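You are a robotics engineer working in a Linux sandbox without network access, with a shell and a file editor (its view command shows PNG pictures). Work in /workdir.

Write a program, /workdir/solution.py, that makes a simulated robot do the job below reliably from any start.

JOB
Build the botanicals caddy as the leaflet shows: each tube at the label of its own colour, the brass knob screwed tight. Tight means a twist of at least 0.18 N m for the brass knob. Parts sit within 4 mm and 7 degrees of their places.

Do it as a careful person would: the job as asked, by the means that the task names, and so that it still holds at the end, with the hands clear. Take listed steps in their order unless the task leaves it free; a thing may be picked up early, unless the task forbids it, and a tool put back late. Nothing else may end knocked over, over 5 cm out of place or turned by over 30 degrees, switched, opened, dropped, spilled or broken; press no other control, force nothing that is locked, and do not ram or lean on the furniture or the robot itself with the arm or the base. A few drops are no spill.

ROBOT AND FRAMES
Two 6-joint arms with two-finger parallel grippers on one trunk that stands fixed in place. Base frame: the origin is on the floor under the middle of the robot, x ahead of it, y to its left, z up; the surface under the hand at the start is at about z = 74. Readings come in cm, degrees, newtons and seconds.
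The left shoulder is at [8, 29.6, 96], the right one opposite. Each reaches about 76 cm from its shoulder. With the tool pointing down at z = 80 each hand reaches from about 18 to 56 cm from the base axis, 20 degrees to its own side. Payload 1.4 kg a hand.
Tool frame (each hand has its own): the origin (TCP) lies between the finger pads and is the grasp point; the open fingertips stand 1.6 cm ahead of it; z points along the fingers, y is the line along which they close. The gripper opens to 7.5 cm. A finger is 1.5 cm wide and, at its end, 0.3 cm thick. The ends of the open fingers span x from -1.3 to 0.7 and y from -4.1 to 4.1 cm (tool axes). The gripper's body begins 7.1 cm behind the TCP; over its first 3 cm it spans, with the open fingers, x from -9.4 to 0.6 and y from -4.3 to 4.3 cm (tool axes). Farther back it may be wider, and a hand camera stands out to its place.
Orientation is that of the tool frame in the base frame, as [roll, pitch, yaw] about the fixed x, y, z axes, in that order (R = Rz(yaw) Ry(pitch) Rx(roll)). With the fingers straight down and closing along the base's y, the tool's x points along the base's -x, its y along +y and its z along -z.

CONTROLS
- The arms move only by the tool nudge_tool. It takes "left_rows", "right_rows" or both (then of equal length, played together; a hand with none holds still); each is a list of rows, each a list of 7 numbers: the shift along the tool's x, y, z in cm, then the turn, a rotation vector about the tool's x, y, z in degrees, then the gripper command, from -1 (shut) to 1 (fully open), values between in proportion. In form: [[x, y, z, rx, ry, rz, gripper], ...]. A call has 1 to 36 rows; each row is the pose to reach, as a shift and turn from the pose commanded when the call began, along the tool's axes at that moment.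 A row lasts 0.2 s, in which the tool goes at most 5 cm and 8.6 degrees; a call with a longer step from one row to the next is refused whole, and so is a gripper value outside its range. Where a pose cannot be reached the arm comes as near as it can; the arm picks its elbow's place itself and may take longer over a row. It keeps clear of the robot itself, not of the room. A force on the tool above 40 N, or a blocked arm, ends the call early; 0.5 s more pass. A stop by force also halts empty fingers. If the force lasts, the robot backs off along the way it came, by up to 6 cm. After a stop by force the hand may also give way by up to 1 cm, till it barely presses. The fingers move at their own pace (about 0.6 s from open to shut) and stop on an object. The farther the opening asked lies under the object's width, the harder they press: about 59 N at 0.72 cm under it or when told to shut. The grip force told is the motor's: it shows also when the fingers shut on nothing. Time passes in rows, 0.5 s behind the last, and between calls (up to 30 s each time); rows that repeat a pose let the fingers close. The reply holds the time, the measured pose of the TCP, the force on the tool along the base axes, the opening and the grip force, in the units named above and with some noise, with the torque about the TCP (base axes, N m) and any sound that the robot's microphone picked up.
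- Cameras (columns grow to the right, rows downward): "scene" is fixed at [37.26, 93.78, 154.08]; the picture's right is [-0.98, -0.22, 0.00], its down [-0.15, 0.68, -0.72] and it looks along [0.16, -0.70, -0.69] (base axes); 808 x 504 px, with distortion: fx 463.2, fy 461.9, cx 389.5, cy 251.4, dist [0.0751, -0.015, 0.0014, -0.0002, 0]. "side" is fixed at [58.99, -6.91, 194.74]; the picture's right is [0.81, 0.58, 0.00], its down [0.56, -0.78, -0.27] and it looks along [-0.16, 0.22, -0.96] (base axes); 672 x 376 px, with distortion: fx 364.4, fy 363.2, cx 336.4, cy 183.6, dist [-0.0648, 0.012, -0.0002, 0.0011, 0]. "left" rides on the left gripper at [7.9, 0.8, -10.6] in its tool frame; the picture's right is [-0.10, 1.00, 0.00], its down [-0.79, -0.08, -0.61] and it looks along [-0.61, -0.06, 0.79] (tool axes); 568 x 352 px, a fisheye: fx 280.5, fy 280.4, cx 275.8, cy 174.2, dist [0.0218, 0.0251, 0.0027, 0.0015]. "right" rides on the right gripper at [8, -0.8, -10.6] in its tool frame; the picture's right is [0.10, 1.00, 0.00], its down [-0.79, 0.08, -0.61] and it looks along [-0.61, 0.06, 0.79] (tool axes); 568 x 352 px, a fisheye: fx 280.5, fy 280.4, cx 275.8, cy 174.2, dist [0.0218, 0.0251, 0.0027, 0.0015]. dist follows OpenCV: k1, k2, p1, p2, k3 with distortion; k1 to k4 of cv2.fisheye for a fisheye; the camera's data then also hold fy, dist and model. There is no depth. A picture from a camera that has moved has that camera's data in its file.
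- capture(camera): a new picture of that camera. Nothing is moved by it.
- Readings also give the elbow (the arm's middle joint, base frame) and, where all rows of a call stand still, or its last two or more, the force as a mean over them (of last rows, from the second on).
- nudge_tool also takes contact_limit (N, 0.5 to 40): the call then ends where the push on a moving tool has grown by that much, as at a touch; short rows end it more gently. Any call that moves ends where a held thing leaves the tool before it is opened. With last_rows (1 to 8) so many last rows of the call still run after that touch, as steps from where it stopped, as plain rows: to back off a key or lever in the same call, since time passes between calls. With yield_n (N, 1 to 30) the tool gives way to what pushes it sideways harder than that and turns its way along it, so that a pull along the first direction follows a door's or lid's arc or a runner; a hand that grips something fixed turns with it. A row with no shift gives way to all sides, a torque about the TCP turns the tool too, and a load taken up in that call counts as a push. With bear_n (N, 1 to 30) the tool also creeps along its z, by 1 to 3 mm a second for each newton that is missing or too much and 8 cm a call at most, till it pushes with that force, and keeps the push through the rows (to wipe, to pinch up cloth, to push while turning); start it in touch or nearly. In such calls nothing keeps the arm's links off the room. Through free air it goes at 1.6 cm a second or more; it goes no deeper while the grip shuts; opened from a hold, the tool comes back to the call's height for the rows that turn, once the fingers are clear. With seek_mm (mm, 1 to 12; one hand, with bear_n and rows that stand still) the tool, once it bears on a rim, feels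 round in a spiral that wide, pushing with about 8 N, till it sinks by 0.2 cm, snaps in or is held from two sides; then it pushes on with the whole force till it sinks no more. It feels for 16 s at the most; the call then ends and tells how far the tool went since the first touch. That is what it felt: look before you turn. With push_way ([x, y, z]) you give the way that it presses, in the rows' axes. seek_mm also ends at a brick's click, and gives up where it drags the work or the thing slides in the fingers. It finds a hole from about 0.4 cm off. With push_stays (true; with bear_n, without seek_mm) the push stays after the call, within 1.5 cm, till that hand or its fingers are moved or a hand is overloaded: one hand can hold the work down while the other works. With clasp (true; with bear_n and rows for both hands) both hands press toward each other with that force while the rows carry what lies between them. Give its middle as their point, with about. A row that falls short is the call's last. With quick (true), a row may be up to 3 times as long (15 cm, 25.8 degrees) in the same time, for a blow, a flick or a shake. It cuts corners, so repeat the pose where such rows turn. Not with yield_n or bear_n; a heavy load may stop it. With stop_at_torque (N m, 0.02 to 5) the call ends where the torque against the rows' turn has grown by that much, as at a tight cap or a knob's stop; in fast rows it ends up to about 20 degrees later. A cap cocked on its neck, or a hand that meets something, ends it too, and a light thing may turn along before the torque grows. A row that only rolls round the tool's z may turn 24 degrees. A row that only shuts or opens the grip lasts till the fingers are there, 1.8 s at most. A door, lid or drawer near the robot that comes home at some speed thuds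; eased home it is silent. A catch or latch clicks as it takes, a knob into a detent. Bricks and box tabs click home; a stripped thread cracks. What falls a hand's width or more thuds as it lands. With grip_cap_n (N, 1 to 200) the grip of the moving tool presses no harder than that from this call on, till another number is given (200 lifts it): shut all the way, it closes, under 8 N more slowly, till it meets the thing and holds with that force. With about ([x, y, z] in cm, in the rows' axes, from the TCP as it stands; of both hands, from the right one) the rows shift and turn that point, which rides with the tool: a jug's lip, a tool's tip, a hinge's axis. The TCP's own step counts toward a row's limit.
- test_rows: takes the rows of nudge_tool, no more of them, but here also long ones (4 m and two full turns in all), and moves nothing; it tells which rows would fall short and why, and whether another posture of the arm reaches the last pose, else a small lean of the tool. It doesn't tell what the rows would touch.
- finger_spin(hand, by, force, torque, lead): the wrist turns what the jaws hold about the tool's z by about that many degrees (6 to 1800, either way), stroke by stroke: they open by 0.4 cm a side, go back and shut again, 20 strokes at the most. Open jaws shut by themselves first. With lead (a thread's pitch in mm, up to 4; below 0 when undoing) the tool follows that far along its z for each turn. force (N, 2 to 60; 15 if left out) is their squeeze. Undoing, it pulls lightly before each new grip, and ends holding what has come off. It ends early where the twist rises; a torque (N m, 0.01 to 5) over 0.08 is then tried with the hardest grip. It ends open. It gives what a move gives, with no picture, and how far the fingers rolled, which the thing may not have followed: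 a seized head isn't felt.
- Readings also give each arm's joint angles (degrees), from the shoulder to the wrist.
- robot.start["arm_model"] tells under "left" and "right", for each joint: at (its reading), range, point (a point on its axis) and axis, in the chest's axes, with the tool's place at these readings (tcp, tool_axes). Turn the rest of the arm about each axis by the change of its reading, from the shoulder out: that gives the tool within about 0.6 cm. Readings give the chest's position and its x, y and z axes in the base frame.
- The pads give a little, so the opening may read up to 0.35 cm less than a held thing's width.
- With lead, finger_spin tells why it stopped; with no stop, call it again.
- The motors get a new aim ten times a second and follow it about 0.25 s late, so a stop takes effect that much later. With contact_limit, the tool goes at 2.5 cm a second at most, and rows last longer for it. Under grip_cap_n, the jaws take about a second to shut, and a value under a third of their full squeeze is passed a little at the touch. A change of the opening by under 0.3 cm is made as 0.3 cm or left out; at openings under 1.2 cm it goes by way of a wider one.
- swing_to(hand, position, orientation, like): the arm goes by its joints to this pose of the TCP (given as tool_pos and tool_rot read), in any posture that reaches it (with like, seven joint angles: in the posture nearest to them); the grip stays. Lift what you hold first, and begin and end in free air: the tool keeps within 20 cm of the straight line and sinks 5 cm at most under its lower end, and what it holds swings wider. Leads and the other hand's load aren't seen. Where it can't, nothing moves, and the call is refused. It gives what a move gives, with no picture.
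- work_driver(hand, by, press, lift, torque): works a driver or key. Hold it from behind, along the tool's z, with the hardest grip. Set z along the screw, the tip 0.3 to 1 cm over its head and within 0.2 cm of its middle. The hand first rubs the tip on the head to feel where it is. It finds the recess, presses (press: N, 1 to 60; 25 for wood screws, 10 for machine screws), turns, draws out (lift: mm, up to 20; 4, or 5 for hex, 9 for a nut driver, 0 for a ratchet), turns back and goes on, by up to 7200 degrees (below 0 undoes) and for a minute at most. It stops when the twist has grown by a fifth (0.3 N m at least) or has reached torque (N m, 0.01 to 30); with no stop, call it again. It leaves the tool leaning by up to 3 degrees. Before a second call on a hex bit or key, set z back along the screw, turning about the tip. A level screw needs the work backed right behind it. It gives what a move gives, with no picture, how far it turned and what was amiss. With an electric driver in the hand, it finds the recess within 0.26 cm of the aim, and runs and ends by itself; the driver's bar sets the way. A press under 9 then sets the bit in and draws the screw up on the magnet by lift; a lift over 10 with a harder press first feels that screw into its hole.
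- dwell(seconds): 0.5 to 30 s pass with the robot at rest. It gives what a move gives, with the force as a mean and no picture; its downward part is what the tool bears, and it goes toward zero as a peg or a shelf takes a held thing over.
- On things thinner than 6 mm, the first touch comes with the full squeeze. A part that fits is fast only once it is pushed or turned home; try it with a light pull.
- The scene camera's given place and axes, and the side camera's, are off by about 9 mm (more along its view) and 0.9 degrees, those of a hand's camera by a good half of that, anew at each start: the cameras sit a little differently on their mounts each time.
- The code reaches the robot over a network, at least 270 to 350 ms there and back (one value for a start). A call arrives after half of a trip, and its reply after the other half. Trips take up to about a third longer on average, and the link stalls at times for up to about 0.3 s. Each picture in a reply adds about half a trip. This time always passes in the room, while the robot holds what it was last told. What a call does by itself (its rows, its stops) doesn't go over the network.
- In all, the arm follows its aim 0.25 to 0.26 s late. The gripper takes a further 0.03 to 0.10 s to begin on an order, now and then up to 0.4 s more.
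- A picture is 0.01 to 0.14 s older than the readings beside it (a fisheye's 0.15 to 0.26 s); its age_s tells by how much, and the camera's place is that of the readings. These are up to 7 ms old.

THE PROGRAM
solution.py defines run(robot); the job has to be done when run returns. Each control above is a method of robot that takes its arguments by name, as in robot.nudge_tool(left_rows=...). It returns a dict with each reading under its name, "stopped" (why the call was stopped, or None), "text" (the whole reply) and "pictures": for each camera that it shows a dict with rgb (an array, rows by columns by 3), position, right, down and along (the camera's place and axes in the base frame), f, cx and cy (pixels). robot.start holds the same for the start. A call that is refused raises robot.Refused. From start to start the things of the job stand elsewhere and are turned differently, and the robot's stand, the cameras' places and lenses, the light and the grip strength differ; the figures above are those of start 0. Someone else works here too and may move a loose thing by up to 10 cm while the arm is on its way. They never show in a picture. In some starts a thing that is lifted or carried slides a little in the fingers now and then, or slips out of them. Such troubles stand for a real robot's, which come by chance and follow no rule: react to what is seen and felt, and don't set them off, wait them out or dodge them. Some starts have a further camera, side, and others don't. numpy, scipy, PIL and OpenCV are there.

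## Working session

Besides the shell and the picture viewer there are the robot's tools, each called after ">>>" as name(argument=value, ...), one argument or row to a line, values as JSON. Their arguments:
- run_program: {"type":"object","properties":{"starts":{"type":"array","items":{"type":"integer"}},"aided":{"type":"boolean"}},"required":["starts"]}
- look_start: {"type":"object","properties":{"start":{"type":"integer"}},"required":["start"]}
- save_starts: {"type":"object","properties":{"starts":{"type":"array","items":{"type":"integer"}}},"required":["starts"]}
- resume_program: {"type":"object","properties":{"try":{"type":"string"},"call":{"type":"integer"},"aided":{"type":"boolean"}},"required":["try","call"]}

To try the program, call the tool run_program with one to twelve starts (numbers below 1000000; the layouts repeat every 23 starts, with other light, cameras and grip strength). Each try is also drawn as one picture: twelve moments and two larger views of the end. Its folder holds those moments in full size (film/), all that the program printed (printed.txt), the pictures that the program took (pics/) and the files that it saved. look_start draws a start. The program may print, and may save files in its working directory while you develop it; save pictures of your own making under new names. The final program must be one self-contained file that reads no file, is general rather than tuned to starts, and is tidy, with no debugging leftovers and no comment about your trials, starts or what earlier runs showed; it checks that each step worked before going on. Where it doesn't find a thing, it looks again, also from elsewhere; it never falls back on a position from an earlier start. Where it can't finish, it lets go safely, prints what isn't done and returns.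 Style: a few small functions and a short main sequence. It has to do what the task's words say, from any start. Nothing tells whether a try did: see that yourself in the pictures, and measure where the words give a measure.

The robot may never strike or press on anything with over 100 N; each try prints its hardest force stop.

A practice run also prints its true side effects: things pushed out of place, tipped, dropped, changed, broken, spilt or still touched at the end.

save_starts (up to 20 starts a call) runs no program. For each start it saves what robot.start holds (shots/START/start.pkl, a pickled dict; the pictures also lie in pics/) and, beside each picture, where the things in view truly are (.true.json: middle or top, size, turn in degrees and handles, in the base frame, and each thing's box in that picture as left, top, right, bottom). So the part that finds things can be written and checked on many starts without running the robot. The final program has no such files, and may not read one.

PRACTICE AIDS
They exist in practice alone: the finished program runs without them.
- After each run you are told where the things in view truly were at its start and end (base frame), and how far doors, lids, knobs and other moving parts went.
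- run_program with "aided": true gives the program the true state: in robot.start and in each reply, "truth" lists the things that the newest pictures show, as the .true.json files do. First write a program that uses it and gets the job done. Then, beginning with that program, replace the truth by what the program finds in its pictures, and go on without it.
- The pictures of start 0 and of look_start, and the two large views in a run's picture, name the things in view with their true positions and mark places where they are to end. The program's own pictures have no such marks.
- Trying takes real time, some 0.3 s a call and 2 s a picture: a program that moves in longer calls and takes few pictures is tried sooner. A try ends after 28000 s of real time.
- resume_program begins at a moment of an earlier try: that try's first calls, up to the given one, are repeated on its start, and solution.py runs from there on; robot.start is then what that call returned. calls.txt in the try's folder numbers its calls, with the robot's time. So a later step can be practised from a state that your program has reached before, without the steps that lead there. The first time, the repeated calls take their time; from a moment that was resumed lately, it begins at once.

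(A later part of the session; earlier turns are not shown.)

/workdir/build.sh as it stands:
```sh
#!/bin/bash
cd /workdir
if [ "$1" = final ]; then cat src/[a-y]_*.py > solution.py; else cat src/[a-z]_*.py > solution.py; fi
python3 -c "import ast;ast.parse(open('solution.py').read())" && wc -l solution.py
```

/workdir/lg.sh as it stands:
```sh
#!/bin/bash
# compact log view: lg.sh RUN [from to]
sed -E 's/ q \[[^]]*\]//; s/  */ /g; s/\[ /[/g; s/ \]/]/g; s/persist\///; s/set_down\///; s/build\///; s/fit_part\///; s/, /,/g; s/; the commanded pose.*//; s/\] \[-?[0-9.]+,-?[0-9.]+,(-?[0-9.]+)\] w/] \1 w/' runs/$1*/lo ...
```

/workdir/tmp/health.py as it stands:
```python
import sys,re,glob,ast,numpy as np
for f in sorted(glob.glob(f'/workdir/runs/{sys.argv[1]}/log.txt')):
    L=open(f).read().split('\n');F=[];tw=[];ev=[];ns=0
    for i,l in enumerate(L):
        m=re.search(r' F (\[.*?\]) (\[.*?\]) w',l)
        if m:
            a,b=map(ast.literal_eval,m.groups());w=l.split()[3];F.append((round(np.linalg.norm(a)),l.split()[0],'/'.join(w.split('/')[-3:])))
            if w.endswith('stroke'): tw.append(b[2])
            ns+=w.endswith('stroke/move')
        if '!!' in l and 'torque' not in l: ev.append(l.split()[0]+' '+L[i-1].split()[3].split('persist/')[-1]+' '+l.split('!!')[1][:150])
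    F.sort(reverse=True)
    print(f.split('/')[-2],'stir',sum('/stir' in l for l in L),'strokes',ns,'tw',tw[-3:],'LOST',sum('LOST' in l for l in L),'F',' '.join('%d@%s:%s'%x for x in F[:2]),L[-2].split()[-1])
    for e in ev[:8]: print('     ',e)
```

>>> run_program(
  starts=[501,503,505,507,509,511,513,515,517,519,520,522],
  aided=true,
)

```text
start 501: the program ran to its end; ended at 1299 s after 594 calls; force stops 0; side effects: none; picture: runs/035_start501/film.png
truly, at the start (base frame, cm): marble caddy base middle [56.1, -1.9, 81.1], turned 89.0 degrees; walnut sleeve middle [45.8, 45.0, 76.1], turned 81.0 degrees; walnut sleeve middle [33.3, 29.1, 76.1], turned -84.0 degrees; bamboo guide plate middle [53.6, 25.2, 75.2], turned 77.0 degrees; blue-capped pea flower tube middle [39.6, -29.6, 79.8], turned -119.0 degrees; red-capped hibiscus tube middle [55.8, -23.8, 79.8], turned -82.0 degrees; yellow-capped chamomile tube middle [40.1, -24.0, 79.8], turned -101.0 degrees; purple-capped lavender tube middle [53.5, -18.7, 79.8], turned -64.0 degrees; green-capped mint tube middle [40.5, -18.4, 79.8], turned -83.0 degrees; pink-capped rose tube middle [39.2, -35.2, 79.8], turned -74.0 degrees; orange-capped calendula tube middle [58.1, -28.9, 79.8], turned -37.0 degrees; brass knob middle [67.3, 37.3, 75.8], turned -18.0 degrees; bamboo tube holder middle [39.8, -26.8, 75.3], turned -94.0 degrees; bamboo tube holder middle [55.8, -23.8, 75.3], turned -66.0 degrees
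truly, at the end (base frame, cm): marble caddy base middle [56.1, -1.9, 81.1], turned 89.0 degrees; walnut sleeve middle [56.1, -1.9, 84.7], turned -128.0 degrees; bamboo guide plate middle [56.1, -1.9, 81.4], turned 37.0 degrees; blue-capped pea flower tube middle [61.9, -1.9, 80.1], turned -112.0 degrees; red-capped hibiscus tube middle [59.8, 2.6, 80.1], turned -57.0 degrees; yellow-capped chamomile tube middle [54.8, 3.8, 80.1], turned -85.0 degrees; purple-capped lavender tube middle [51.0, 0.7, 80.1], turned -46.0 degrees; green-capped mint tube middle [50.8, -4.2, 80.1], turned -68.0 degrees; pink-capped rose tube middle [54.5, -7.6, 80.1], turned -49.0 degrees; orange-capped calendula tube middle [59.7, -6.5, 80.1], turned -12.0 degrees; brass knob middle [56.0, -1.9, 88.6], turned -71.0 degrees; bamboo tube holder middle [39.8, -26.8, 75.3], turned -94.0 degrees; bamboo tube holder middle [55.7, -23.8, 75.3], turned -66.0 degrees
Looking again: the sleeve is not where it should be.
The caddy is built and its knob is tight.

start 503: the program ran to its end; ended at 1187 s after 571 calls; force stops 0; side effects: none; picture: runs/035_start503/film.png
truly, at the start (base frame, cm): marble caddy base middle [51.9, 4.5, 81.1], turned -88.0 degrees; walnut sleeve middle [34.0, 28.5, 76.1], turned -172.0 degrees; walnut sleeve middle [51.4, 21.0, 76.1], turned -130.0 degrees; bamboo guide plate middle [63.4, 30.5, 75.2], turned 5.0 degrees; blue-capped pea flower tube middle [32.7, -21.3, 79.8], turned -102.0 degrees; red-capped hibiscus tube middle [47.9, -17.8, 79.8], turned -86.0 degrees; yellow-capped chamomile tube middle [31.4, -15.9, 79.8], turned -84.0 degrees; purple-capped lavender tube middle [46.0, -12.6, 79.8], turned -68.0 degrees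; green-capped mint tube middle [30.2, -10.4, 79.8], turned -66.0 degrees; pink-capped rose tube middle [33.9, -26.8, 79.8], turned -57.0 degrees; orange-capped calendula tube middle [49.8, -23.1, 79.8], turned -41.0 degrees; brass knob middle [49.8, 43.0, 75.8], turned 143.0 degrees; bamboo tube holder middle [32.0, -18.6, 75.3], turned -77.0 degrees; bamboo tube holder middle [47.9, -17.8, 75.3], turned -70.0 degrees
truly, at the end (base frame, cm): marble caddy base middle [51.9, 4.5, 81.1], turned -88.0 degrees; walnut sleeve middle [51.9, 4.5, 84.7], turned 176.0 degrees; walnut sleeve middle [51.9, 4.6, 78.1], turned -136.0 degrees; bamboo guide plate middle [51.9, 4.5, 81.4], turned -37.0 degrees; blue-capped pea flower tube middle [46.1, 4.4, 80.1], turned -83.0 degrees; red-capped hibiscus tube middle [48.6, -0.1, 80.1], turned -76.0 degrees; yellow-capped chamomile tube middle [53.5, -1.1, 80.1], turned -74.0 degrees; purple-capped lavender tube middle [57.3, 2.1, 80.1], turned -7.0 degrees; green-capped mint tube middle [57.1, 7.3, 80.1], turned -117.0 degrees; pink-capped rose tube middle [53.0, 10.2, 80.1], turned -2.0 degrees; orange-capped calendula tube middle [48.2, 8.9, 80.1], turned -22.0 degrees; brass knob middle [51.9, 4.5, 88.6], turned 92.0 degrees; bamboo tube holder middle [32.0, -18.6, 75.3], turned -77.0 degrees; bamboo tube holder middle [47.8, -17.9, 75.3], turned -70.0 degrees
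The caddy is built and its knob is tight.

start 505: the program ran to its end; ended at 1209 s after 573 calls; force stops 0; side effects: none; picture: runs/035_start505/film.png
truly, at the start (base frame, cm): marble caddy base middle [53.7, -5.3, 81.1], turned -87.0 degrees; walnut sleeve middle [27.2, 24.4, 76.1], turned -1.0 degrees; walnut sleeve middle [50.2, 32.4, 76.1], turned -131.0 degrees; bamboo guide plate middle [52.0, 17.2, 75.2], turned -103.0 degrees; blue-capped pea flower tube middle [35.1, -24.3, 79.8], turned -102.0 degrees; red-capped hibiscus tube middle [47.1, -33.4, 79.8], turned -94.0 degrees; yellow-capped chamomile tube middle [33.8, -18.9, 79.8], turned -84.0 degrees; purple-capped lavender tube middle [45.9, -27.9, 79.8], turned -76.0 degrees; green-capped mint tube middle [32.5, -13.4, 79.8], turned -66.0 degrees; pink-capped rose tube middle [36.4, -29.8, 79.8], turned -57.0 degrees; orange-capped calendula tube middle [48.3, -38.9, 79.8], turned -49.0 degrees; brass knob middle [37.3, 28.1, 75.8], turned 58.0 degrees; bamboo tube holder middle [34.5, -21.6, 75.3], turned -77.0 degrees; bamboo tube holder middle [47.1, -33.4, 75.3], turned -78.0 degrees
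truly, at the end (base frame, cm): marble caddy base middle [53.6, -5.3, 81.1], turned -87.0 degrees; walnut sleeve middle [53.7, -5.2, 84.7], turned 27.0 degrees; walnut sleeve middle [53.7, -5.3, 78.1], turned -141.0 degrees; bamboo guide plate middle [53.7, -5.2, 81.4], turned -138.0 degrees; blue-capped pea flower tube middle [47.9, -5.6, 80.1], turned -89.0 degrees; red-capped hibiscus tube middle [50.4, -9.9, 80.1], turned -73.0 degrees; yellow-capped chamomile tube middle [55.4, -10.7, 80.1], turned -80.0 degrees; purple-capped lavender tube middle [59.1, -7.5, 80.1], turned -30.0 degrees; green-capped mint tube middle [58.8, -2.4, 80.1], turned -53.0 degrees; pink-capped rose tube middle [54.8, 0.5, 80.1], turned -10.0 degrees; orange-capped calendula tube middle [49.9, -0.9, 80.1], turned -28.0 degrees; brass knob middle [53.7, -5.3, 88.6], turned -17.0 degrees; bamboo tube holder middle [34.4, -21.6, 75.3], turned -77.0 degrees; bamboo tube holder middle [47.0, -33.4, 75.3], turned -78.0 degrees
The caddy is built and its knob is tight.

start 507: the program ran to its end; ended at 1218 s after 583 calls; force stops 0; side effects: none; picture: runs/035_start507/film.png
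truly, at the start (base frame, cm): marble caddy base middle [48.1, 4.8, 81.1], turned -90.0 degrees; walnut sleeve middle [66.1, 24.4, 76.1], turned -111.0 degrees; walnut sleeve middle [32.7, 28.9, 76.1], turned 119.0 degrees; bamboo guide plate middle [48.9, 28.8, 75.2], turned -78.0 degrees; blue-capped pea flower tube middle [35.6, -22.6, 79.8], turned -152.0 degrees; red-capped hibiscus tube middle [54.7, -19.8, 79.8], turned -103.0 degrees; yellow-capped chamomile tube middle [39.0, -18.1, 79.8], turned -134.0 degrees; purple-capped lavender tube middle [54.4, -14.2, 79.8], turned -85.0 degrees; green-capped mint tube middle [42.4, -13.6, 79.8], turned -116.0 degrees; pink-capped rose tube middle [32.3, -27.0, 79.8], turned -107.0 degrees; orange-capped calendula tube middle [54.9, -25.4, 79.8], turned -58.0 degrees; brass knob middle [63.0, 37.2, 75.8], turned 131.0 degrees; bamboo tube holder middle [37.3, -20.3, 75.3], turned -127.0 degrees; bamboo tube holder middle [54.7, -19.8, 75.3], turned -87.0 degrees; leaflet middle [72.8, -6.3, 87.3], turned -88.0 degrees
truly, at the end (base frame, cm): marble caddy base middle [48.1, 4.8, 81.1], turned -90.0 degrees; walnut sleeve middle [48.2, 4.7, 78.1], turned -144.0 degrees; walnut sleeve middle [48.2, 4.8, 84.7], turned 85.0 degrees; bamboo guide plate middle [48.2, 4.7, 81.4], turned -91.0 degrees; blue-capped pea flower tube middle [42.5, 4.8, 80.1], turned -126.0 degrees; red-capped hibiscus tube middle [44.6, 0.3, 80.1], turned -77.0 degrees; yellow-capped chamomile tube middle [49.5, -0.8, 80.1], turned -125.0 degrees; purple-capped lavender tube middle [53.5, 2.2, 80.1], turned -54.0 degrees; green-capped mint tube middle [53.5, 7.4, 80.1], turned -116.0 degrees; pink-capped rose tube middle [49.4, 10.4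, 80.1], turned -47.0 degrees; orange-capped calendula tube middle [44.6, 9.4, 80.1], turned -15.0 degrees; brass knob middle [48.2, 4.8, 88.6], turned 81.0 degrees; bamboo tube holder middle [37.3, -20.3, 75.3], turned -127.0 degrees; bamboo tube holder middle [54.5, -19.8, 75.3], turned -87.0 degrees
The caddy is built and its knob is tight.

start 509: the program ran to its end; ended at 1194 s after 586 calls; force stops 0; side effects: none; picture: runs/035_start509/film.png
truly, at the start (base frame, cm): marble caddy base middle [57.7, 0.4, 81.1], turned 87.0 degrees; walnut sleeve middle [42.4, 48.2, 76.1], turned 169.0 degrees; walnut sleeve middle [63.2, 36.9, 76.1], turned 17.0 degrees; bamboo guide plate middle [43.6, 26.0, 75.2], turned 7.0 degrees; blue-capped pea flower tube middle [40.1, -21.8, 79.8], turned -96.0 degrees; red-capped hibiscus tube middle [55.1, -22.8, 79.8], turned -120.0 degrees; yellow-capped chamomile tube middle [38.3, -16.5, 79.8], turned -78.0 degrees; purple-capped lavender tube middle [56.5, -17.4, 79.8], turned -102.0 degrees; green-capped mint tube middle [36.5, -11.2, 79.8], turned -60.0 degrees; pink-capped rose tube middle [41.9, -27.1, 79.8], turned -51.0 degrees; orange-capped calendula tube middle [53.8, -28.3, 79.8], turned -75.0 degrees; brass knob middle [61.7, 19.7, 75.8], turned -46.0 degrees; bamboo tube holder middle [39.2, -19.2, 75.3], turned -71.0 degrees
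truly, at the end (base frame, cm): marble caddy base middle [57.6, 0.4, 81.1], turned 87.0 degrees; walnut sleeve middle [57.6, 0.4, 84.7], turned 130.0 degrees; walnut sleeve middle [57.6, 0.4, 78.1], turned -18.0 degrees; bamboo guide plate middle [57.6, 0.4, 81.4], turned -17.0 degrees; blue-capped pea flower tube middle [63.4, 0.2, 80.1], turned -47.0 degrees; red-capped hibiscus tube middle [61.5, 4.7, 80.1], turned -46.0 degrees; yellow-capped chamomile tube middle [56.7, 6.2, 80.1], turned -74.0 degrees; purple-capped lavender tube middle [52.5, 3.2, 80.1], turned -79.0 degrees; green-capped mint tube middle [52.2, -1.8, 80.1], turned -46.0 degrees; pink-capped rose tube middle [56.1, -5.2, 80.1], turned -29.0 degrees; orange-capped calendula tube middle [61.0, -4.4, 80.1], turned -70.0 degrees; brass knob middle [57.6, 0.4, 88.6], turned -84.0 degrees; bamboo tube holder middle [39.1, -19.2, 75.3], turned -71.0 degrees; bamboo tube holder middle [54.9, -22.9, 75.3], turned -103.0 degrees
The caddy is built and its knob is tight.

start 511: the program ran to its end; ended at 1182 s after 573 calls; force stops 0; side effects: none; picture: runs/035_start511/film.png
truly, at the start (base frame, cm): marble caddy base middle [48.1, 5.5, 81.1], turned -87.0 degrees; walnut sleeve middle [38.7, 22.6, 76.1], turned 145.0 degrees; walnut sleeve middle [35.2, 41.0, 76.1], turned -39.0 degrees; bamboo guide plate middle [59.8, 38.7, 75.2], turned -89.0 degrees; blue-capped pea flower tube middle [34.6, -24.9, 79.8], turned -142.0 degrees; red-capped hibiscus tube middle [60.2, -21.2, 79.8], turned -122.0 degrees; yellow-capped chamomile tube middle [37.1, -19.9, 79.8], turned -124.0 degrees; purple-capped lavender tube middle [61.8, -15.8, 79.8], turned -104.0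 degrees; green-capped mint tube middle [39.7, -14.9, 79.8], turned -106.0 degrees; pink-capped rose tube middle [32.0, -29.9, 79.8], turned -97.0 degrees; orange-capped calendula tube middle [58.7, -26.6, 79.8], turned -77.0 degrees; brass knob middle [64.5, 17.7, 75.8], turned 152.0 degrees; bamboo tube holder middle [35.9, -22.4, 75.3], turned -117.0 degrees; bamboo tube holder middle [60.2, -21.2, 75.3], turned -106.0 degrees
truly, at the end (base frame, cm): marble caddy base middle [48.1, 5.4, 81.1], turned -87.0 degrees; walnut sleeve middle [48.1, 5.4, 78.1], turned 94.0 degrees; walnut sleeve middle [48.1, 5.5, 84.7], turned -92.0 degrees; bamboo guide plate middle [48.1, 5.5, 81.4], turned -139.0 degrees; blue-capped pea flower tube middle [42.4, 5.3, 80.1], turned -113.0 degrees; red-capped hibiscus tube middle [44.9, 0.8, 80.1], turned -102.0 degrees; yellow-capped chamomile tube middle [49.6, -0.1, 80.1], turned -121.0 degrees; purple-capped lavender tube middle [53.6, 3.2, 80.1], turned -92.0 degrees; green-capped mint tube middle [53.3, 8.3, 80.1], turned -111.0 degrees; pink-capped rose tube middle [49.1, 11.1, 80.1], turned -43.0 degrees; orange-capped calendula tube middle [44.4, 9.9, 80.1], turned -31.0 degrees; brass knob middle [48.1, 5.5, 88.6], turned 120.0 degrees; bamboo tube holder middle [35.8, -22.4, 75.3], turned -117.0 degrees; bamboo tube holder middle [60.1, -21.2, 75.3], turned -106.0 degrees
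The caddy is built and its knob is tight.

start 513: the program ran to its end; ended at 1208 s after 558 calls; force stops 0; side effects: none; picture: runs/035_start513/film.png
truly, at the start (base frame, cm): marble caddy base middle [52.5, 4.2, 81.1], turned -93.0 degrees; walnut sleeve middle [43.4, 45.4, 76.1], turned -167.0 degrees; walnut sleeve middle [50.6, 44.7, 76.1], turned -81.0 degrees; bamboo guide plate middle [37.6, 26.3, 75.2], turned -95.0 degrees; blue-capped pea flower tube middle [41.0, -24.2, 79.8], turned -96.0 degrees; red-capped hibiscus tube middle [54.6, -17.1, 79.8], turned -130.0 degrees; yellow-capped chamomile tube middle [39.2, -18.9, 79.8], turned -78.0 degrees; purple-capped lavender tube middle [56.9, -12.0, 79.8], turned -112.0 degrees; green-capped mint tube middle [37.4, -13.6, 79.8], turned -60.0 degrees; pink-capped rose tube middle [42.7, -29.5, 79.8], turned -51.0 degrees; orange-capped calendula tube middle [52.3, -22.2, 79.8], turned -85.0 degrees; brass knob middle [58.0, 42.1, 75.8], turned 170.0 degrees; bamboo tube holder middle [40.1, -21.6, 75.3], turned -71.0 degrees
truly, at the end (base frame, cm): marble caddy base middle [52.5, 4.2, 81.1], turned -93.0 degrees; walnut sleeve middle [52.5, 4.3, 84.7], turned 146.0 degrees; walnut sleeve middle [52.5, 4.3, 78.1], turned -127.0 degrees; bamboo guide plate middle [52.5, 4.3, 81.4], turned -145.0 degrees; blue-capped pea flower tube middle [46.7, 4.7, 80.1], turned -71.0 degrees; red-capped hibiscus tube middle [48.8, -0.1, 80.1], turned -123.0 degrees; yellow-capped chamomile tube middle [53.4, -1.5, 80.1], turned -71.0 degrees; purple-capped lavender tube middle [57.7, 1.5, 80.1], turned -106.0 degrees; green-capped mint tube middle [57.9, 6.5, 80.1], turned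 -54.0 degrees; pink-capped rose tube middle [54.3, 9.9, 80.1], turned -61.0 degrees; orange-capped calendula tube middle [49.3, 9.0, 80.1], turned -61.0 degrees; brass knob middle [52.5, 4.2, 88.6], turned 115.0 degrees; bamboo tube holder middle [39.8, -21.7, 75.3], turned -70.0 degrees; bamboo tube holder middle [54.5, -17.1, 75.3], turned -114.0 degrees
The caddy is built and its knob is tight.

start 515: the program ran to its end; ended at 1476 s after 658 calls; force stops 0; side effects: none; picture: runs/035_start515/film.png
truly, at the start (base frame, cm): marble caddy base middle [55.3, 5.0, 81.1], turned 75.0 degrees; walnut sleeve middle [40.7, 33.9, 76.1], turned 117.0 degrees; walnut sleeve middle [49.7, 50.5, 76.1], turned 41.0 degrees; bamboo guide plate middle [57.8, 29.1, 75.2], turned 81.0 degrees; blue-capped pea flower tube middle [37.6, -25.0, 79.8], turned -106.0 degrees; red-capped hibiscus tube middle [62.1, -20.4, 79.8], turned -83.0 degrees; yellow-capped chamomile tube middle [36.7, -19.5, 79.8], turned -88.0 degrees; purple-capped lavender tube middle [59.9, -15.3, 79.8], turned -65.0 degrees; green-capped mint tube middle [35.8, -13.9, 79.8], turned -70.0 degrees; pink-capped rose tube middle [38.4, -30.5, 79.8], turned -61.0 degrees; orange-capped calendula tube middle [64.3, -25.6, 79.8], turned -38.0 degrees; brass knob middle [55.0, 42.8, 75.8], turned -167.0 degrees; bamboo tube holder middle [37.1, -22.2, 75.3], turned -81.0 degrees; bamboo tube holder middle [62.1, -20.4, 75.3], turned -67.0 degrees
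truly, at the end (base frame, cm): marble caddy base middle [55.3, 5.0, 81.1], turned 75.0 degrees; walnut sleeve middle [55.3, 5.1, 84.7], turned 88.0 degrees; bamboo guide plate middle [55.3, 5.1, 81.4], turned 75.0 degrees; blue-capped pea flower tube middle [61.0, 3.5, 80.1], turned -70.0 degrees; red-capped hibiscus tube middle [59.9, 8.4, 80.1], turned -65.0 degrees; yellow-capped chamomile tube middle [55.4, 10.9, 80.1], turned -120.0 degrees; purple-capped lavender tube middle [50.9, 9.0, 80.1], turned -46.0 degrees; green-capped mint tube middle [49.6, 4.1, 80.1], turned -60.0 degrees; pink-capped rose tube middle [52.6, 0.0, 80.1], turned -33.0 degrees; orange-capped calendula tube middle [57.7, -0.2, 80.1], turned -19.0 degrees; brass knob middle [55.3, 5.0, 88.6], turned 172.0 degrees; bamboo tube holder middle [37.0, -22.2, 75.3], turned -81.0 degrees; bamboo tube holder middle [61.8, -20.5, 75.3], turned -67.0 degrees
Looking again: the knob is not in the fingers.
Looking again: the knob needs another grasp.
The caddy is built and its knob is tight.

start 517: the program ran to its end; ended at 1218 s after 586 calls; force stops 0; side effects: none; picture: runs/035_start517/film.png
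truly, at the start (base frame, cm): marble caddy base middle [45.3, 5.0, 81.1], turned -163.0 degrees; walnut sleeve middle [77.9, 30.5, 76.1], turned 54.0 degrees; walnut sleeve middle [60.9, 15.9, 76.1], turned -116.0 degrees; bamboo guide plate middle [56.4, 27.8, 75.2], turned 84.0 degrees; blue-capped pea flower tube middle [51.3, -23.4, 79.8], turned -85.0 degrees; red-capped hibiscus tube middle [71.3, -9.0, 79.8], turned -124.0 degrees; yellow-capped chamomile tube middle [48.5, -18.5, 79.8], turned -67.0 degrees; purple-capped lavender tube middle [73.1, -3.7, 79.8], turned -106.0 degrees; green-capped mint tube middle [45.7, -13.7, 79.8], turned -49.0 degrees; pink-capped rose tube middle [54.1, -28.2, 79.8], turned -40.0 degrees; orange-capped calendula tube middle [69.6, -14.3, 79.8], turned -79.0 degrees; brass knob middle [59.7, 41.9, 75.8], turned 36.0 degrees; bamboo tube holder middle [49.9, -21.0, 75.3], turned -60.0 degrees
truly, at the end (base frame, cm): marble caddy base middle [45.3, 5.0, 81.1], turned -163.0 degrees; walnut sleeve middle [45.2, 4.9, 78.1], turned 39.0 degrees; walnut sleeve middle [45.3, 4.9, 84.7], turned -147.0 degrees; bamboo guide plate middle [45.4, 4.8, 81.4], turned 43.0 degrees; blue-capped pea flower tube middle [43.7, 10.5, 80.1], turned -81.0 degrees; red-capped hibiscus tube middle [40.0, 7.1, 80.1], turned -95.0 degrees; yellow-capped chamomile tube middle [40.4, 2.1, 80.1], turned -36.0 degrees; purple-capped lavender tube middle [44.5, -0.8, 80.1], turned -93.0 degrees; green-capped mint tube middle [49.3, 0.6, 80.1], turned -45.0 degrees; pink-capped rose tube middle [51.1, 5.4, 80.2], turned -35.0 degrees; orange-capped calendula tube middle [48.6, 9.8, 80.1], turned -32.0 degrees; brass knob middle [45.3, 4.9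, 88.6], turned -19.0 degrees; bamboo tube holder middle [49.8, -21.0, 75.3], turned -60.0 degrees
The caddy is built and its knob is tight.

start 519: the program ran to its end; ended at 1219 s after 567 calls; force stops 0; side effects: none; picture: runs/035_start519/film.png
truly, at the start (base frame, cm): marble caddy base middle [52.0, 4.3, 81.1], turned -84.0 degrees; walnut sleeve middle [46.0, 19.3, 76.1], turned -72.0 degrees; walnut sleeve middle [67.2, 39.7, 76.1], turned 49.0 degrees; bamboo guide plate middle [45.4, 31.1, 75.2], turned -85.0 degrees; blue-capped pea flower tube middle [40.3, -26.6, 79.8], turned -98.0 degrees; red-capped hibiscus tube middle [58.1, -19.6, 79.8], turned -94.0 degrees; yellow-capped chamomile tube middle [38.7, -21.3, 79.8], turned -80.0 degrees; purple-capped lavender tube middle [56.9, -14.2, 79.8], turned -76.0 degrees; green-capped mint tube middle [37.0, -15.9, 79.8], turned -62.0 degrees; pink-capped rose tube middle [41.9, -32.0, 79.8], turned -53.0 degrees; orange-capped calendula tube middle [59.3, -25.1, 79.8], turned -49.0 degrees; brass knob middle [62.0, 33.7, 75.8], turned 85.0 degrees; bamboo tube holder middle [39.5, -24.0, 75.3], turned -73.0 degrees
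truly, at the end (base frame, cm): marble caddy base middle [52.0, 4.3, 81.1], turned -85.0 degrees; walnut sleeve middle [52.1, 4.3, 84.7], turned -71.0 degrees; walnut sleeve middle [52.1, 4.3, 78.1], turned -3.0 degrees; bamboo guide plate middle [52.0, 4.4, 81.4], turned -137.0 degrees; blue-capped pea flower tube middle [46.4, 3.9, 80.1], turned -67.0 degrees; red-capped hibiscus tube middle [49.0, -0.5, 80.1], turned -79.0 degrees; yellow-capped chamomile tube middle [53.8, -1.3, 80.1], turned -65.0 degrees; purple-capped lavender tube middle [57.6, 2.4, 80.1], turned -44.0 degrees; green-capped mint tube middle [57.0, 7.4, 80.1], turned -48.0 degrees; pink-capped rose tube middle [52.9, 10.1, 80.1], turned -47.0 degrees; orange-capped calendula tube middle [48.0, 8.5, 80.1], turned -24.0 degrees; brass knob middle [52.1, 4.3, 88.6], turned 33.0 degrees; bamboo tube holder middle [39.4, -24.0, 75.3], turned -73.0 degrees; bamboo tube holder middle [57.8, -19.7, 75.3], turned -78.0 degrees
The caddy is built and its knob is tight.

start 520: the program ran to its end; ended at 1312 s after 611 calls; force stops 0; side effects: none; picture: runs/035_start520/film.png
truly, at the start (base frame, cm): marble caddy base middle [59.3, -6.2, 81.1], turned -175.0 degrees; walnut sleeve middle [69.4, 30.4, 76.1], turned -64.0 degrees; walnut sleeve middle [39.3, 27.4, 76.1], turned 72.0 degrees; bamboo guide plate middle [52.6, 18.2, 75.2], turned 80.0 degrees; blue-capped pea flower tube middle [38.6, -30.4, 79.8], turned -126.0 degrees; red-capped hibiscus tube middle [48.8, -32.4, 79.8], turned -105.0 degrees; yellow-capped chamomile tube middle [39.7, -24.9, 79.8], turned -108.0 degrees; purple-capped lavender tube middle [48.8, -26.8, 79.8], turned -87.0 degrees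; green-capped mint tube middle [40.8, -19.4, 79.8], turned -90.0 degrees; pink-capped rose tube middle [37.5, -35.9, 79.8], turned -81.0 degrees; orange-capped calendula tube middle [48.9, -38.0, 79.8], turned -60.0 degrees; brass knob middle [74.0, 13.4, 75.8], turned -91.0 degrees; bamboo tube holder middle [39.1, -27.7, 75.3], turned -101.0 degrees; bamboo tube holder middle [48.8, -32.4, 75.3], turned -89.0 degrees; bamboo valve holder middle [-12.0, -63.7, 75.1], turned 180.0 degrees
truly, at the end (base frame, cm): marble caddy base middle [59.3, -6.2, 81.1], turned -175.0 degrees; walnut sleeve middle [59.3, -6.3, 78.1], turned -101.0 degrees; walnut sleeve middle [59.3, -6.3, 84.7], turned 11.0 degrees; bamboo guide plate middle [59.4, -6.3, 81.4], turned 30.0 degrees; blue-capped pea flower tube middle [58.9, -0.4, 80.1], turned -100.0 degrees; red-capped hibiscus tube middle [54.5, -3.1, 80.1], turned -79.0 degrees; yellow-capped chamomile tube middle [53.9, -8.0, 80.1], turned -82.0 degrees; purple-capped lavender tube middle [57.2, -11.6, 80.1], turned -79.0 degrees; green-capped mint tube middle [62.3, -11.4, 80.1], turned -73.0 degrees; pink-capped rose tube middle [65.1, -7.0, 80.1], turned -46.0 degrees; orange-capped calendula tube middle [63.5, -2.4, 80.1], turned -25.0 degrees; brass knob middle [59.3, -6.3, 88.6], turned -123.0 degrees; bamboo tube holder middle [39.1, -27.7, 75.3], turned -101.0 degrees; bamboo tube holder middle [48.7, -32.4, 75.3], turned -89.0 degrees
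The caddy is built and its knob is tight.

start 522: the program ran to its end; ended at 1187 s after 576 calls; force stops 0; side effects: none; picture: runs/035_start522/film.png
truly, at the start (base frame, cm): marble caddy base middle [46.9, -1.2, 81.1], turned -4.0 degrees; walnut sleeve middle [73.3, 13.7, 76.1], turned -104.0 degrees; walnut sleeve middle [58.6, 35.0, 76.1], turned -108.0 degrees; bamboo guide plate middle [49.9, 21.7, 75.2], turned -177.0 degrees; blue-capped pea flower tube middle [46.6, -27.7, 79.8], turned -91.0 degrees; red-capped hibiscus tube middle [68.3, -22.2, 79.8], turned -102.0 degrees; yellow-capped chamomile tube middle [44.3, -22.6, 79.8], turned -73.0 degrees; purple-capped lavender tube middle [67.9, -16.6, 79.8], turned -84.0 degrees; green-capped mint tube middle [42.0, -17.5, 79.8], turned -55.0 degrees; pink-capped rose tube middle [48.9, -32.8, 79.8], turned -46.0 degrees; orange-capped calendula tube middle [68.6, -27.8, 79.8], turned -57.0 degrees; brass knob middle [73.8, 24.4, 75.8], turned -63.0 degrees; bamboo tube holder middle [45.5, -25.1, 75.3], turned -66.0 degrees; bamboo tube holder middle [68.3, -22.2, 75.3], turned -86.0 degrees
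truly, at the end (base frame, cm): marble caddy base middle [46.9, -1.2, 81.1], turned -4.0 degrees; walnut sleeve middle [46.9, -1.1, 78.1], turned -122.0 degrees; walnut sleeve middle [46.9, -1.2, 84.7], turned -145.0 degrees; bamboo guide plate middle [46.9, -1.1, 81.4], turned 151.0 degrees; blue-capped pea flower tube middle [46.6, -6.8, 80.1], turned -73.0 degrees; red-capped hibiscus tube middle [51.2, -5.0, 80.1], turned -75.0 degrees; yellow-capped chamomile tube middle [52.5, -0.2, 80.1], turned -64.0 degrees; purple-capped lavender tube middle [49.7, 3.9, 80.1], turned -42.0 degrees; green-capped mint tube middle [44.7, 4.3, 80.1], turned -37.0 degrees; pink-capped rose tube middle [41.4, 0.5, 80.1], turned -11.0 degrees; orange-capped calendula tube middle [42.2, -4.4, 80.1], turned -22.0 degrees; brass knob middle [46.9, -1.2, 88.6], turned -108.0 degrees; bamboo tube holder middle [45.4, -25.2, 75.3], turned -66.0 degrees
The caddy is built and its knob is tight.
```

```bash
cd /workdir && python3 tmp/health.py '035*' | cut -c1-190; ./build.sh final; md5sum solution.py bak/final_d73dd8.py; for s in 515 505 519; do echo $s; ./lg.sh 035_start$s | grep "tighten/stroke " | tail -9 | sed -E 's/.*stroke ([0-9]+) .*\] (-?[0-9.]+) w.*/\1:\2/' | tr '\n' ' '; echo; done
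```

```text
035_start501 stir 0 strokes 22 tw [-0.11, 0.62, 0.7] LOST 2 F 11@482:tighten/stroke/move 11@470:tighten/stroke/trim 139
035_start503 stir 1 strokes 22 tw [-0.13, 0.5, 0.47] LOST 0 F 11@525:persist/tighten/stroke 11@457:tighten/stroke/move 106
035_start505 stir 0 strokes 23 tw [-0.28, 0.81, 0.85] LOST 0 F 11@540:tighten/stroke/move 11@530:persist/tighten/stroke 104
035_start507 stir 1 strokes 22 tw [-0.13, 0.37, 0.66] LOST 0 F 10@194:set_down/enter/trim 9@518:tighten/stroke/move 99
035_start509 stir 0 strokes 22 tw [-0.14, 0.44, 0.67] LOST 0 F 13@474:persist/tighten/stroke 12@493:persist/tighten/stroke 106
035_start511 stir 0 strokes 22 tw [-0.21, 0.82, 0.85] LOST 0 F 10@526:persist/tighten/stroke 10@464:persist/tighten/stroke 102
035_start513 stir 0 strokes 22 tw [-0.26, 0.73, 0.6] LOST 0 F 11@449:persist/tighten/stroke 10@507:persist/tighten/stroke 108
035_start515 stir 2 strokes 22 tw [-0.29, 0.5, 0.78] LOST 0 F 13@461:fetch/pick_up/move 11@463:fetch/pick_up/trim 239
      431 tighten/set_down/travel  stopped in row 17 (left hand): the held thing left the tool; the commanded pose is now the measured one ['heard: thud', 'stopped in row 17 (left hand
035_start517 stir 1 strokes 22 tw [-0.07, 0.77, 0.87] LOST 0 F 10@468:persist/tighten/stroke 9@475:tighten/stroke/move 103
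035_start519 stir 1 strokes 22 tw [-0.15, 0.61, 0.95] LOST 0 F 10@552:tighten/stroke/move 10@535:tighten/stroke/move 100
035_start520 stir 0 strokes 26 tw [0.36, 0.62, 0.58] LOST 0 F 12@483:persist/tighten/stroke 11@565:tighten/stroke/move 109
035_start522 stir 1 strokes 22 tw [-0.18, 0.51, 0.84] LOST 0 F 11@408:fetch/pick_up/move 10@526:persist/tighten/stroke 101
1449 solution.py
d73dd8e239d074748f03902520c786e0  solution.py
d73dd8e239d074748f03902520c786e0  bak/final_d73dd8.py
515
19:0.02 4:0.11 19:0.11 4:0.05 19:0.09 4:0.02 19:-0.29 4:0.5 4:0.78 
505
19:0.09 4:0.03 19:-0.02 4:0.11 19:-0.08 4:0.3 19:-0.28 4:0.81 4:0.85 
519
19:0.04 4:0.1 19:0.03 4:0.05 19:0.13 4:0.11 19:-0.15 4:0.61 4:0.95 
```

>>> run_program(
  starts=[2024,31337,77777,123456,500009,999999],
)

```text
start 2024: the program ran to its end; ended at 1172 s after 551 calls; force stops 0; side effects: none; picture: runs/036_start2024/film.png
truly, at the start (base frame, cm): marble caddy base middle [48.7, 12.3, 81.1], turned -122.0 degrees; walnut sleeve middle [42.9, 31.1, 76.1], turned -167.0 degrees; walnut sleeve middle [58.6, 33.9, 76.1], turned -139.0 degrees; bamboo guide plate middle [60.0, 57.7, 75.2], turned 174.0 degrees; blue-capped pea flower tube middle [47.2, -22.0, 79.8], turned -114.0 degrees; red-capped hibiscus tube middle [60.2, -13.6, 79.8], turned -127.0 degrees; yellow-capped chamomile tube middle [47.0, -16.4, 79.8], turned -96.0 degrees; purple-capped lavender tube middle [62.2, -8.3, 79.8], turned -109.0 degrees; green-capped mint tube middle [46.9, -10.8, 79.8], turned -78.0 degrees; pink-capped rose tube middle [47.3, -27.6, 79.8], turned -69.0 degrees; orange-capped calendula tube middle [58.2, -18.8, 79.8], turned -82.0 degrees; brass knob middle [64.7, 30.3, 75.8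], turned 163.0 degrees; bamboo tube holder middle [47.1, -19.2, 75.3], turned -89.0 degrees
truly, at the end (base frame, cm): marble caddy base middle [48.7, 12.3, 81.1], turned -122.0 degrees; walnut sleeve middle [48.7, 12.3, 84.7], turned 178.0 degrees; walnut sleeve middle [48.6, 12.3, 78.1], turned -133.0 degrees; bamboo guide plate middle [48.7, 12.3, 81.4], turned 135.0 degrees; blue-capped pea flower tube middle [43.8, 15.4, 80.1], turned -77.0 degrees; red-capped hibiscus tube middle [43.4, 10.3, 80.2], turned -98.0 degrees; yellow-capped chamomile tube middle [46.7, 6.7, 80.1], turned -76.0 degrees; purple-capped lavender tube middle [51.9, 7.4, 80.1], turned -105.0 degrees; green-capped mint tube middle [54.5, 11.6, 80.1], turned -24.0 degrees; pink-capped rose tube middle [52.7, 16.4, 80.1], turned -22.0 degrees; orange-capped calendula tube middle [48.0, 18.0, 80.1], turned -96.0 degrees; brass knob middle [48.7, 12.2, 88.6], turned 124.0 degrees; bamboo tube holder middle [46.9, -19.2, 75.3], turned -89.0 degrees; bamboo tube holder middle [60.0, -13.7, 75.3], turned -110.0 degrees
The caddy is built and its knob is tight.

start 31337: the program ran to its end; ended at 1234 s after 585 calls; force stops 0; side effects: none; picture: runs/036_start31337/film.png
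truly, at the start (base frame, cm): marble caddy base middle [45.3, 5.0, 81.1], turned -163.0 degrees; walnut sleeve middle [77.9, 30.5, 76.1], turned 54.0 degrees; walnut sleeve middle [60.9, 15.9, 76.1], turned -116.0 degrees; bamboo guide plate middle [56.4, 27.8, 75.2], turned 84.0 degrees; blue-capped pea flower tube middle [51.3, -23.4, 79.8], turned -85.0 degrees; red-capped hibiscus tube middle [71.3, -9.0, 79.8], turned -124.0 degrees; yellow-capped chamomile tube middle [48.5, -18.5, 79.8], turned -67.0 degrees; purple-capped lavender tube middle [73.1, -3.7, 79.8], turned -106.0 degrees; green-capped mint tube middle [45.7, -13.7, 79.8], turned -49.0 degrees; pink-capped rose tube middle [54.1, -28.2, 79.8], turned -40.0 degrees; orange-capped calendula tube middle [69.6, -14.3, 79.8], turned -79.0 degrees; brass knob middle [59.7, 41.9, 75.8], turned 36.0 degrees; bamboo valve holder middle [-7.0, -53.7, 75.1], turned 180.0 degrees; bamboo tube holder middle [49.9, -21.0, 75.3], turned -60.0 degrees; bamboo lid middle [-6.0, -65.7, 74.9], turned -180.0 degrees
truly, at the end (base frame, cm): marble caddy base middle [45.3, 4.9, 81.1], turned -163.0 degrees; walnut sleeve middle [45.3, 4.9, 78.1], turned 43.0 degrees; walnut sleeve middle [45.3, 4.9, 84.7], turned -131.0 degrees; bamboo guide plate middle [45.4, 4.9, 81.4], turned 43.0 degrees; blue-capped pea flower tube middle [43.6, 10.5, 80.1], turned -80.0 degrees; red-capped hibiscus tube middle [40.0, 7.0, 80.1], turned -95.0 degrees; yellow-capped chamomile tube middle [40.3, 1.9, 80.2], turned -36.0 degrees; purple-capped lavender tube middle [44.5, -0.7, 80.1], turned -94.0 degrees; green-capped mint tube middle [49.3, 0.6, 80.1], turned -45.0 degrees; pink-capped rose tube middle [51.1, 5.4, 80.1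], turned -35.0 degrees; orange-capped calendula tube middle [48.6, 9.8, 80.1], turned -49.0 degrees; brass knob middle [45.3, 4.9, 88.6], turned -19.0 degrees; bamboo tube holder middle [49.8, -21.0, 75.3], turned -60.0 degrees
The caddy is built and its knob is tight.

start 77777: the program ran to its end; ended at 1307 s after 603 calls; force stops 0; side effects: none; picture: runs/036_start77777/film.png
truly, at the start (base frame, cm): marble caddy base middle [59.3, -6.2, 81.1], turned -175.0 degrees; walnut sleeve middle [69.4, 30.4, 76.1], turned -64.0 degrees; walnut sleeve middle [39.3, 27.4, 76.1], turned 72.0 degrees; bamboo guide plate middle [52.6, 18.2, 75.2], turned 80.0 degrees; blue-capped pea flower tube middle [38.6, -30.4, 79.8], turned -126.0 degrees; red-capped hibiscus tube middle [48.8, -32.4, 79.8], turned -105.0 degrees; yellow-capped chamomile tube middle [39.7, -24.9, 79.8], turned -108.0 degrees; purple-capped lavender tube middle [48.8, -26.8, 79.8], turned -87.0 degrees; green-capped mint tube middle [40.8, -19.4, 79.8], turned -90.0 degrees; pink-capped rose tube middle [37.5, -35.9, 79.8], turned -81.0 degrees; orange-capped calendula tube middle [48.9, -38.0, 79.8], turned -60.0 degrees; brass knob middle [74.0, 13.4, 75.8], turned -91.0 degrees; bamboo tube holder middle [39.1, -27.7, 75.3], turned -101.0 degrees; bamboo tube holder middle [48.8, -32.4, 75.3], turned -89.0 degrees
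truly, at the end (base frame, cm): marble caddy base middle [59.3, -6.2, 81.1], turned -175.0 degrees; walnut sleeve middle [59.3, -6.3, 84.7], turned 10.0 degrees; bamboo guide plate middle [59.3, -6.3, 81.4], turned 29.0 degrees; blue-capped pea flower tube middle [58.9, -0.4, 80.1], turned -99.0 degrees; red-capped hibiscus tube middle [54.5, -2.9, 80.1], turned -79.0 degrees; yellow-capped chamomile tube middle [53.8, -7.9, 80.1], turned -100.0 degrees; purple-capped lavender tube middle [57.2, -11.8, 80.1], turned -79.0 degrees; green-capped mint tube middle [62.2, -11.4, 80.1], turned -73.0 degrees; pink-capped rose tube middle [65.1, -7.2, 80.1], turned -46.0 degrees; orange-capped calendula tube middle [63.6, -2.3, 80.1], turned -26.0 degrees; brass knob middle [59.3, -6.3, 88.6], turned -125.0 degrees; bamboo tube holder middle [39.0, -27.7, 75.3], turned -101.0 degrees; bamboo tube holder middle [48.7, -32.4, 75.3], turned -90.0 degrees
Looking again: the pink tube doesn't sit right.
The caddy is built and its knob is tight.

start 123456: the program ran to its end; ended at 1294 s after 608 calls; force stops 0; side effects: none; picture: runs/036_start123456/film.png
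truly, at the start (base frame, cm): marble caddy base middle [47.1, 4.0, 81.1], turned -89.0 degrees; walnut sleeve middle [25.6, 23.6, 76.1], turned -130.0 degrees; walnut sleeve middle [48.3, 50.0, 76.1], turned 83.0 degrees; bamboo guide plate middle [52.5, 29.7, 75.2], turned 108.0 degrees; blue-capped pea flower tube middle [39.9, -24.8, 79.8], turned -114.0 degrees; red-capped hibiscus tube middle [58.2, -22.3, 79.8], turned -89.0 degrees; yellow-capped chamomile tube middle [39.7, -19.2, 79.8], turned -96.0 degrees; purple-capped lavender tube middle [56.6, -16.9, 79.8], turned -71.0 degrees; green-capped mint tube middle [39.6, -13.6, 79.8], turned -78.0 degrees; pink-capped rose tube middle [40.0, -30.4, 79.8], turned -69.0 degrees; orange-capped calendula tube middle [59.8, -27.7, 79.8], turned -44.0 degrees; brass knob middle [56.4, 43.5, 75.8], turned 151.0 degrees; bamboo tube holder middle [39.8, -22.0, 75.3], turned -89.0 degrees
truly, at the end (base frame, cm): marble caddy base middle [47.1, 3.9, 81.1], turned -89.0 degrees; walnut sleeve middle [47.1, 4.0, 84.7], turned -95.0 degrees; bamboo guide plate middle [47.2, 4.0, 81.4], turned 65.0 degrees; blue-capped pea flower tube middle [41.4, 4.0, 80.1], turned -87.0 degrees; red-capped hibiscus tube middle [43.7, -0.5, 80.1], turned -72.0 degrees; yellow-capped chamomile tube middle [48.5, -1.6, 80.1], turned -78.0 degrees; purple-capped lavender tube middle [52.4, 1.4, 80.1], turned -28.0 degrees; green-capped mint tube middle [52.3, 6.7, 80.1], turned -60.0 degrees; pink-capped rose tube middle [48.4, 9.6, 80.1], turned -8.0 degrees; orange-capped calendula tube middle [43.5, 8.3, 80.1], turned -17.0 degrees; brass knob middle [47.1, 3.9, 88.6], turned 92.0 degrees; bamboo tube holder middle [39.7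, -22.0, 75.3], turned -89.0 degrees; bamboo tube holder middle [58.0, -22.3, 75.3], turned -74.0 degrees
Looking again: the left arm fell short.
Looking again: the left arm fell short.
The caddy is built and its knob is tight.

start 500009: the program ran to its end; ended at 1237 s after 565 calls; force stops 0; side effects: none; picture: runs/036_start500009/film.png
truly, at the start (base frame, cm): marble caddy base middle [45.4, 4.3, 81.1], turned -92.0 degrees; walnut sleeve middle [48.7, 43.4, 76.1], turned -132.0 degrees; walnut sleeve middle [23.9, 18.5, 76.1], turned -66.0 degrees; bamboo guide plate middle [46.2, 28.3, 75.2], turned -85.0 degrees; blue-capped pea flower tube middle [37.5, -22.0, 79.8], turned -107.0 degrees; red-capped hibiscus tube middle [56.2, -20.5, 79.8], turned -110.0 degrees; yellow-capped chamomile tube middle [36.7, -16.4, 79.8], turned -89.0 degrees; purple-capped lavender tube middle [56.6, -14.9, 79.8], turned -92.0 degrees; green-capped mint tube middle [35.9, -10.9, 79.8], turned -71.0 degrees; pink-capped rose tube middle [38.2, -27.5, 79.8], turned -62.0 degrees; orange-capped calendula tube middle [55.8, -26.1, 79.8], turned -65.0 degrees; brass knob middle [52.7, 48.9, 75.8], turned -149.0 degrees; bamboo tube holder middle [37.1, -19.2, 75.3], turned -82.0 degrees; bamboo tube holder middle [56.2, -20.5, 75.3], turned -94.0 degrees
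truly, at the end (base frame, cm): marble caddy base middle [45.4, 4.2, 81.1], turned -92.0 degrees; walnut sleeve middle [45.4, 4.3, 78.1], turned 175.0 degrees; walnut sleeve middle [45.5, 4.3, 84.7], turned 8.0 degrees; bamboo guide plate middle [45.4, 4.3, 81.4], turned -91.0 degrees; blue-capped pea flower tube middle [39.7, 4.5, 80.1], turned -74.0 degrees; red-capped hibiscus tube middle [41.8, -0.1, 80.1], turned -87.0 degrees; yellow-capped chamomile tube middle [46.6, -1.5, 80.1], turned -74.0 degrees; purple-capped lavender tube middle [50.6, 1.7, 80.1], turned -43.0 degrees; green-capped mint tube middle [50.8, 6.6, 80.1], turned -56.0 degrees; pink-capped rose tube middle [47.0, 9.9, 80.1], turned -4.0 degrees; orange-capped calendula tube middle [42.1, 9.0, 80.1], turned -23.0 degrees; brass knob middle [45.5, 4.2, 88.6], turned 139.0 degrees; bamboo tube holder middle [37.0, -19.2, 75.3], turned -82.0 degrees; bamboo tube holder middle [56.1, -20.5, 75.3], turned -94.0 degrees
Looking again: the guide plate is not where it should be.
The caddy is built and its knob is tight.

start 999999: the program ran to its end; ended at 1201 s after 561 calls; force stops 0; side effects: none; picture: runs/036_start999999/film.png
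truly, at the start (base frame, cm): marble caddy base middle [48.1, 5.5, 81.1], turned -87.0 degrees; walnut sleeve middle [38.7, 22.6, 76.1], turned 145.0 degrees; walnut sleeve middle [35.2, 41.0, 76.1], turned -39.0 degrees; bamboo guide plate middle [59.8, 38.7, 75.2], turned -89.0 degrees; blue-capped pea flower tube middle [34.6, -24.9, 79.8], turned -142.0 degrees; red-capped hibiscus tube middle [60.2, -21.2, 79.8], turned -122.0 degrees; yellow-capped chamomile tube middle [37.1, -19.9, 79.8], turned -124.0 degrees; purple-capped lavender tube middle [61.8, -15.8, 79.8], turned -104.0 degrees; green-capped mint tube middle [39.7, -14.9, 79.8], turned -106.0 degrees; pink-capped rose tube middle [32.0, -29.9, 79.8], turned -97.0 degrees; orange-capped calendula tube middle [58.7, -26.6, 79.8], turned -77.0 degrees; brass knob middle [64.5, 17.7, 75.8], turned 152.0 degrees; bamboo tube holder middle [35.9, -22.4, 75.3], turned -117.0 degrees; bamboo tube holder middle [60.2, -21.2, 75.3], turned -106.0 degrees
truly, at the end (base frame, cm): marble caddy base middle [48.1, 5.5, 81.1], turned -87.0 degrees; walnut sleeve middle [48.1, 5.4, 78.1], turned 96.0 degrees; walnut sleeve middle [48.2, 5.5, 84.7], turned -92.0 degrees; bamboo guide plate middle [48.1, 5.5, 81.4], turned -140.0 degrees; blue-capped pea flower tube middle [42.3, 5.2, 80.1], turned -113.0 degrees; red-capped hibiscus tube middle [44.8, 0.9, 80.1], turned -94.0 degrees; yellow-capped chamomile tube middle [49.8, -0.1, 80.1], turned -121.0 degrees; purple-capped lavender tube middle [53.6, 3.1, 80.1], turned -84.0 degrees; green-capped mint tube middle [53.2, 8.2, 80.1], turned -112.0 degrees; pink-capped rose tube middle [49.2, 11.2, 80.1], turned -35.0 degrees; orange-capped calendula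 tube middle [44.4, 9.9, 80.1], turned -31.0 degrees; brass knob middle [48.1, 5.5, 88.6], turned 115.0 degrees; bamboo tube holder middle [35.8, -22.4, 75.3], turned -117.0 degrees; bamboo tube holder middle [60.1, -21.2, 75.3], turned -106.0 degrees
The caddy is built and its knob is tight.
```

```bash
cd /workdir && python3 - <<'EOF'
import numpy as np, cv2, glob
D={2024:((48.7,12.3,-122),[(43.8,15.4),(43.4,10.3),(46.7,6.7),(51.9,7.4),(54.5,11.6),(52.7,16.4),(48.0,18.0)],135),
31337:((45.3,4.9,-163),[(43.6,10.5),(40.0,7.0),(40.3,1.9),(44.5,-0.7),(49.3,0.6),(51.1,5.4),(48.6,9.8)],43),
77777:((59.3,-6.2,-175),[(58.9,-0.4),(54.5,-2.9),(53.8,-7.9),(57.2,-11.8),(62.2,-11.4),(65.1,-7.2),(63.6,-2.3)],29),
123456:((47.1,3.9,-89),[(41.4,4.0),(43.7,-0.5),(48.5,-1.6),(52.4,1.4),(52.3,6.7),(48.4,9.6),(43.5,8.3)],65),
500009:((45.4,4.2,-92),[(39.7,4.5),(41.8,-0.1),(46.6,-1.5),(50.6,1.7),(50.8,6.6),(47.0,9.9),(42.1,9.0)],-91),
999999:((48.1,5.5,-87),[(42.3,5.2),(44.8,0.9),(49.8,-0.1),(53.6,3.1),(53.2,8.2),(49.2,11.2),(44.4,9.9)],-140)}
S=360/7
for k,((x,y,a),T,p) in D.items():
    w=x+1j*y+5.8*np.exp(1j*np.radians(a-90+S*np.arange(7))); t=np.array([complex(*q) for q in T])
    print(k,'worst tube mm',(abs(t-w)*10).max().round(1),'plate yaw off %.1f'%((p-a+S/2)%S-S/2), [f[-13:-10] for f in sorted(glob.glob(f'runs/036_start{k}/pics/*scene.png'))])
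ims=[]
for s,idx in ((123456,2),(123456,3),(500009,2),(500009,3)):
    f=sorted(glob.glob(f'runs/036_start{s}/pics/*scene.png'))[idx]; ims.append((f'{s} {f[-13:]}',f))
for s in (77777,999999):
    f=sorted(glob.glob(f'runs/036_start{s}/pics/*left.png'))[-1]; ims.append((f'{s} {f[-12:]}',f))
out=[]
for t,f in ims:
    im=cv2.resize(cv2.imread(f),(640,400)); cv2.putText(im,t,(5,18),0,0.6,(0,255,255),2); out.append(im)
cv2.imwrite('tmp/a.png',np.vstack([np.hstack(out[i:i+2]) for i in (0,2,4)]))
EOF
grep swing_to runs/036_start123456/calls.txt
```

```text
2024 worst tube mm 1.8 plate yaw off -0.1 ['000', '005', '049']
31337 worst tube mm 1.5 plate yaw off 0.3 ['000', '005', '049', '057']
77777 worst tube mm 2.2 plate yaw off -1.7 ['000', '005', '049', '248']
123456 worst tube mm 2.4 plate yaw off -0.3 ['000', '005', '049', '624', '640']
500009 worst tube mm 2.1 plate yaw off 1.0 ['000', '005', '049', '099']
999999 worst tube mm 2.2 plate yaw off -1.6 ['000', '005', '049']
567 1208.5 s swing_to
583 1240.7 s swing_to
```

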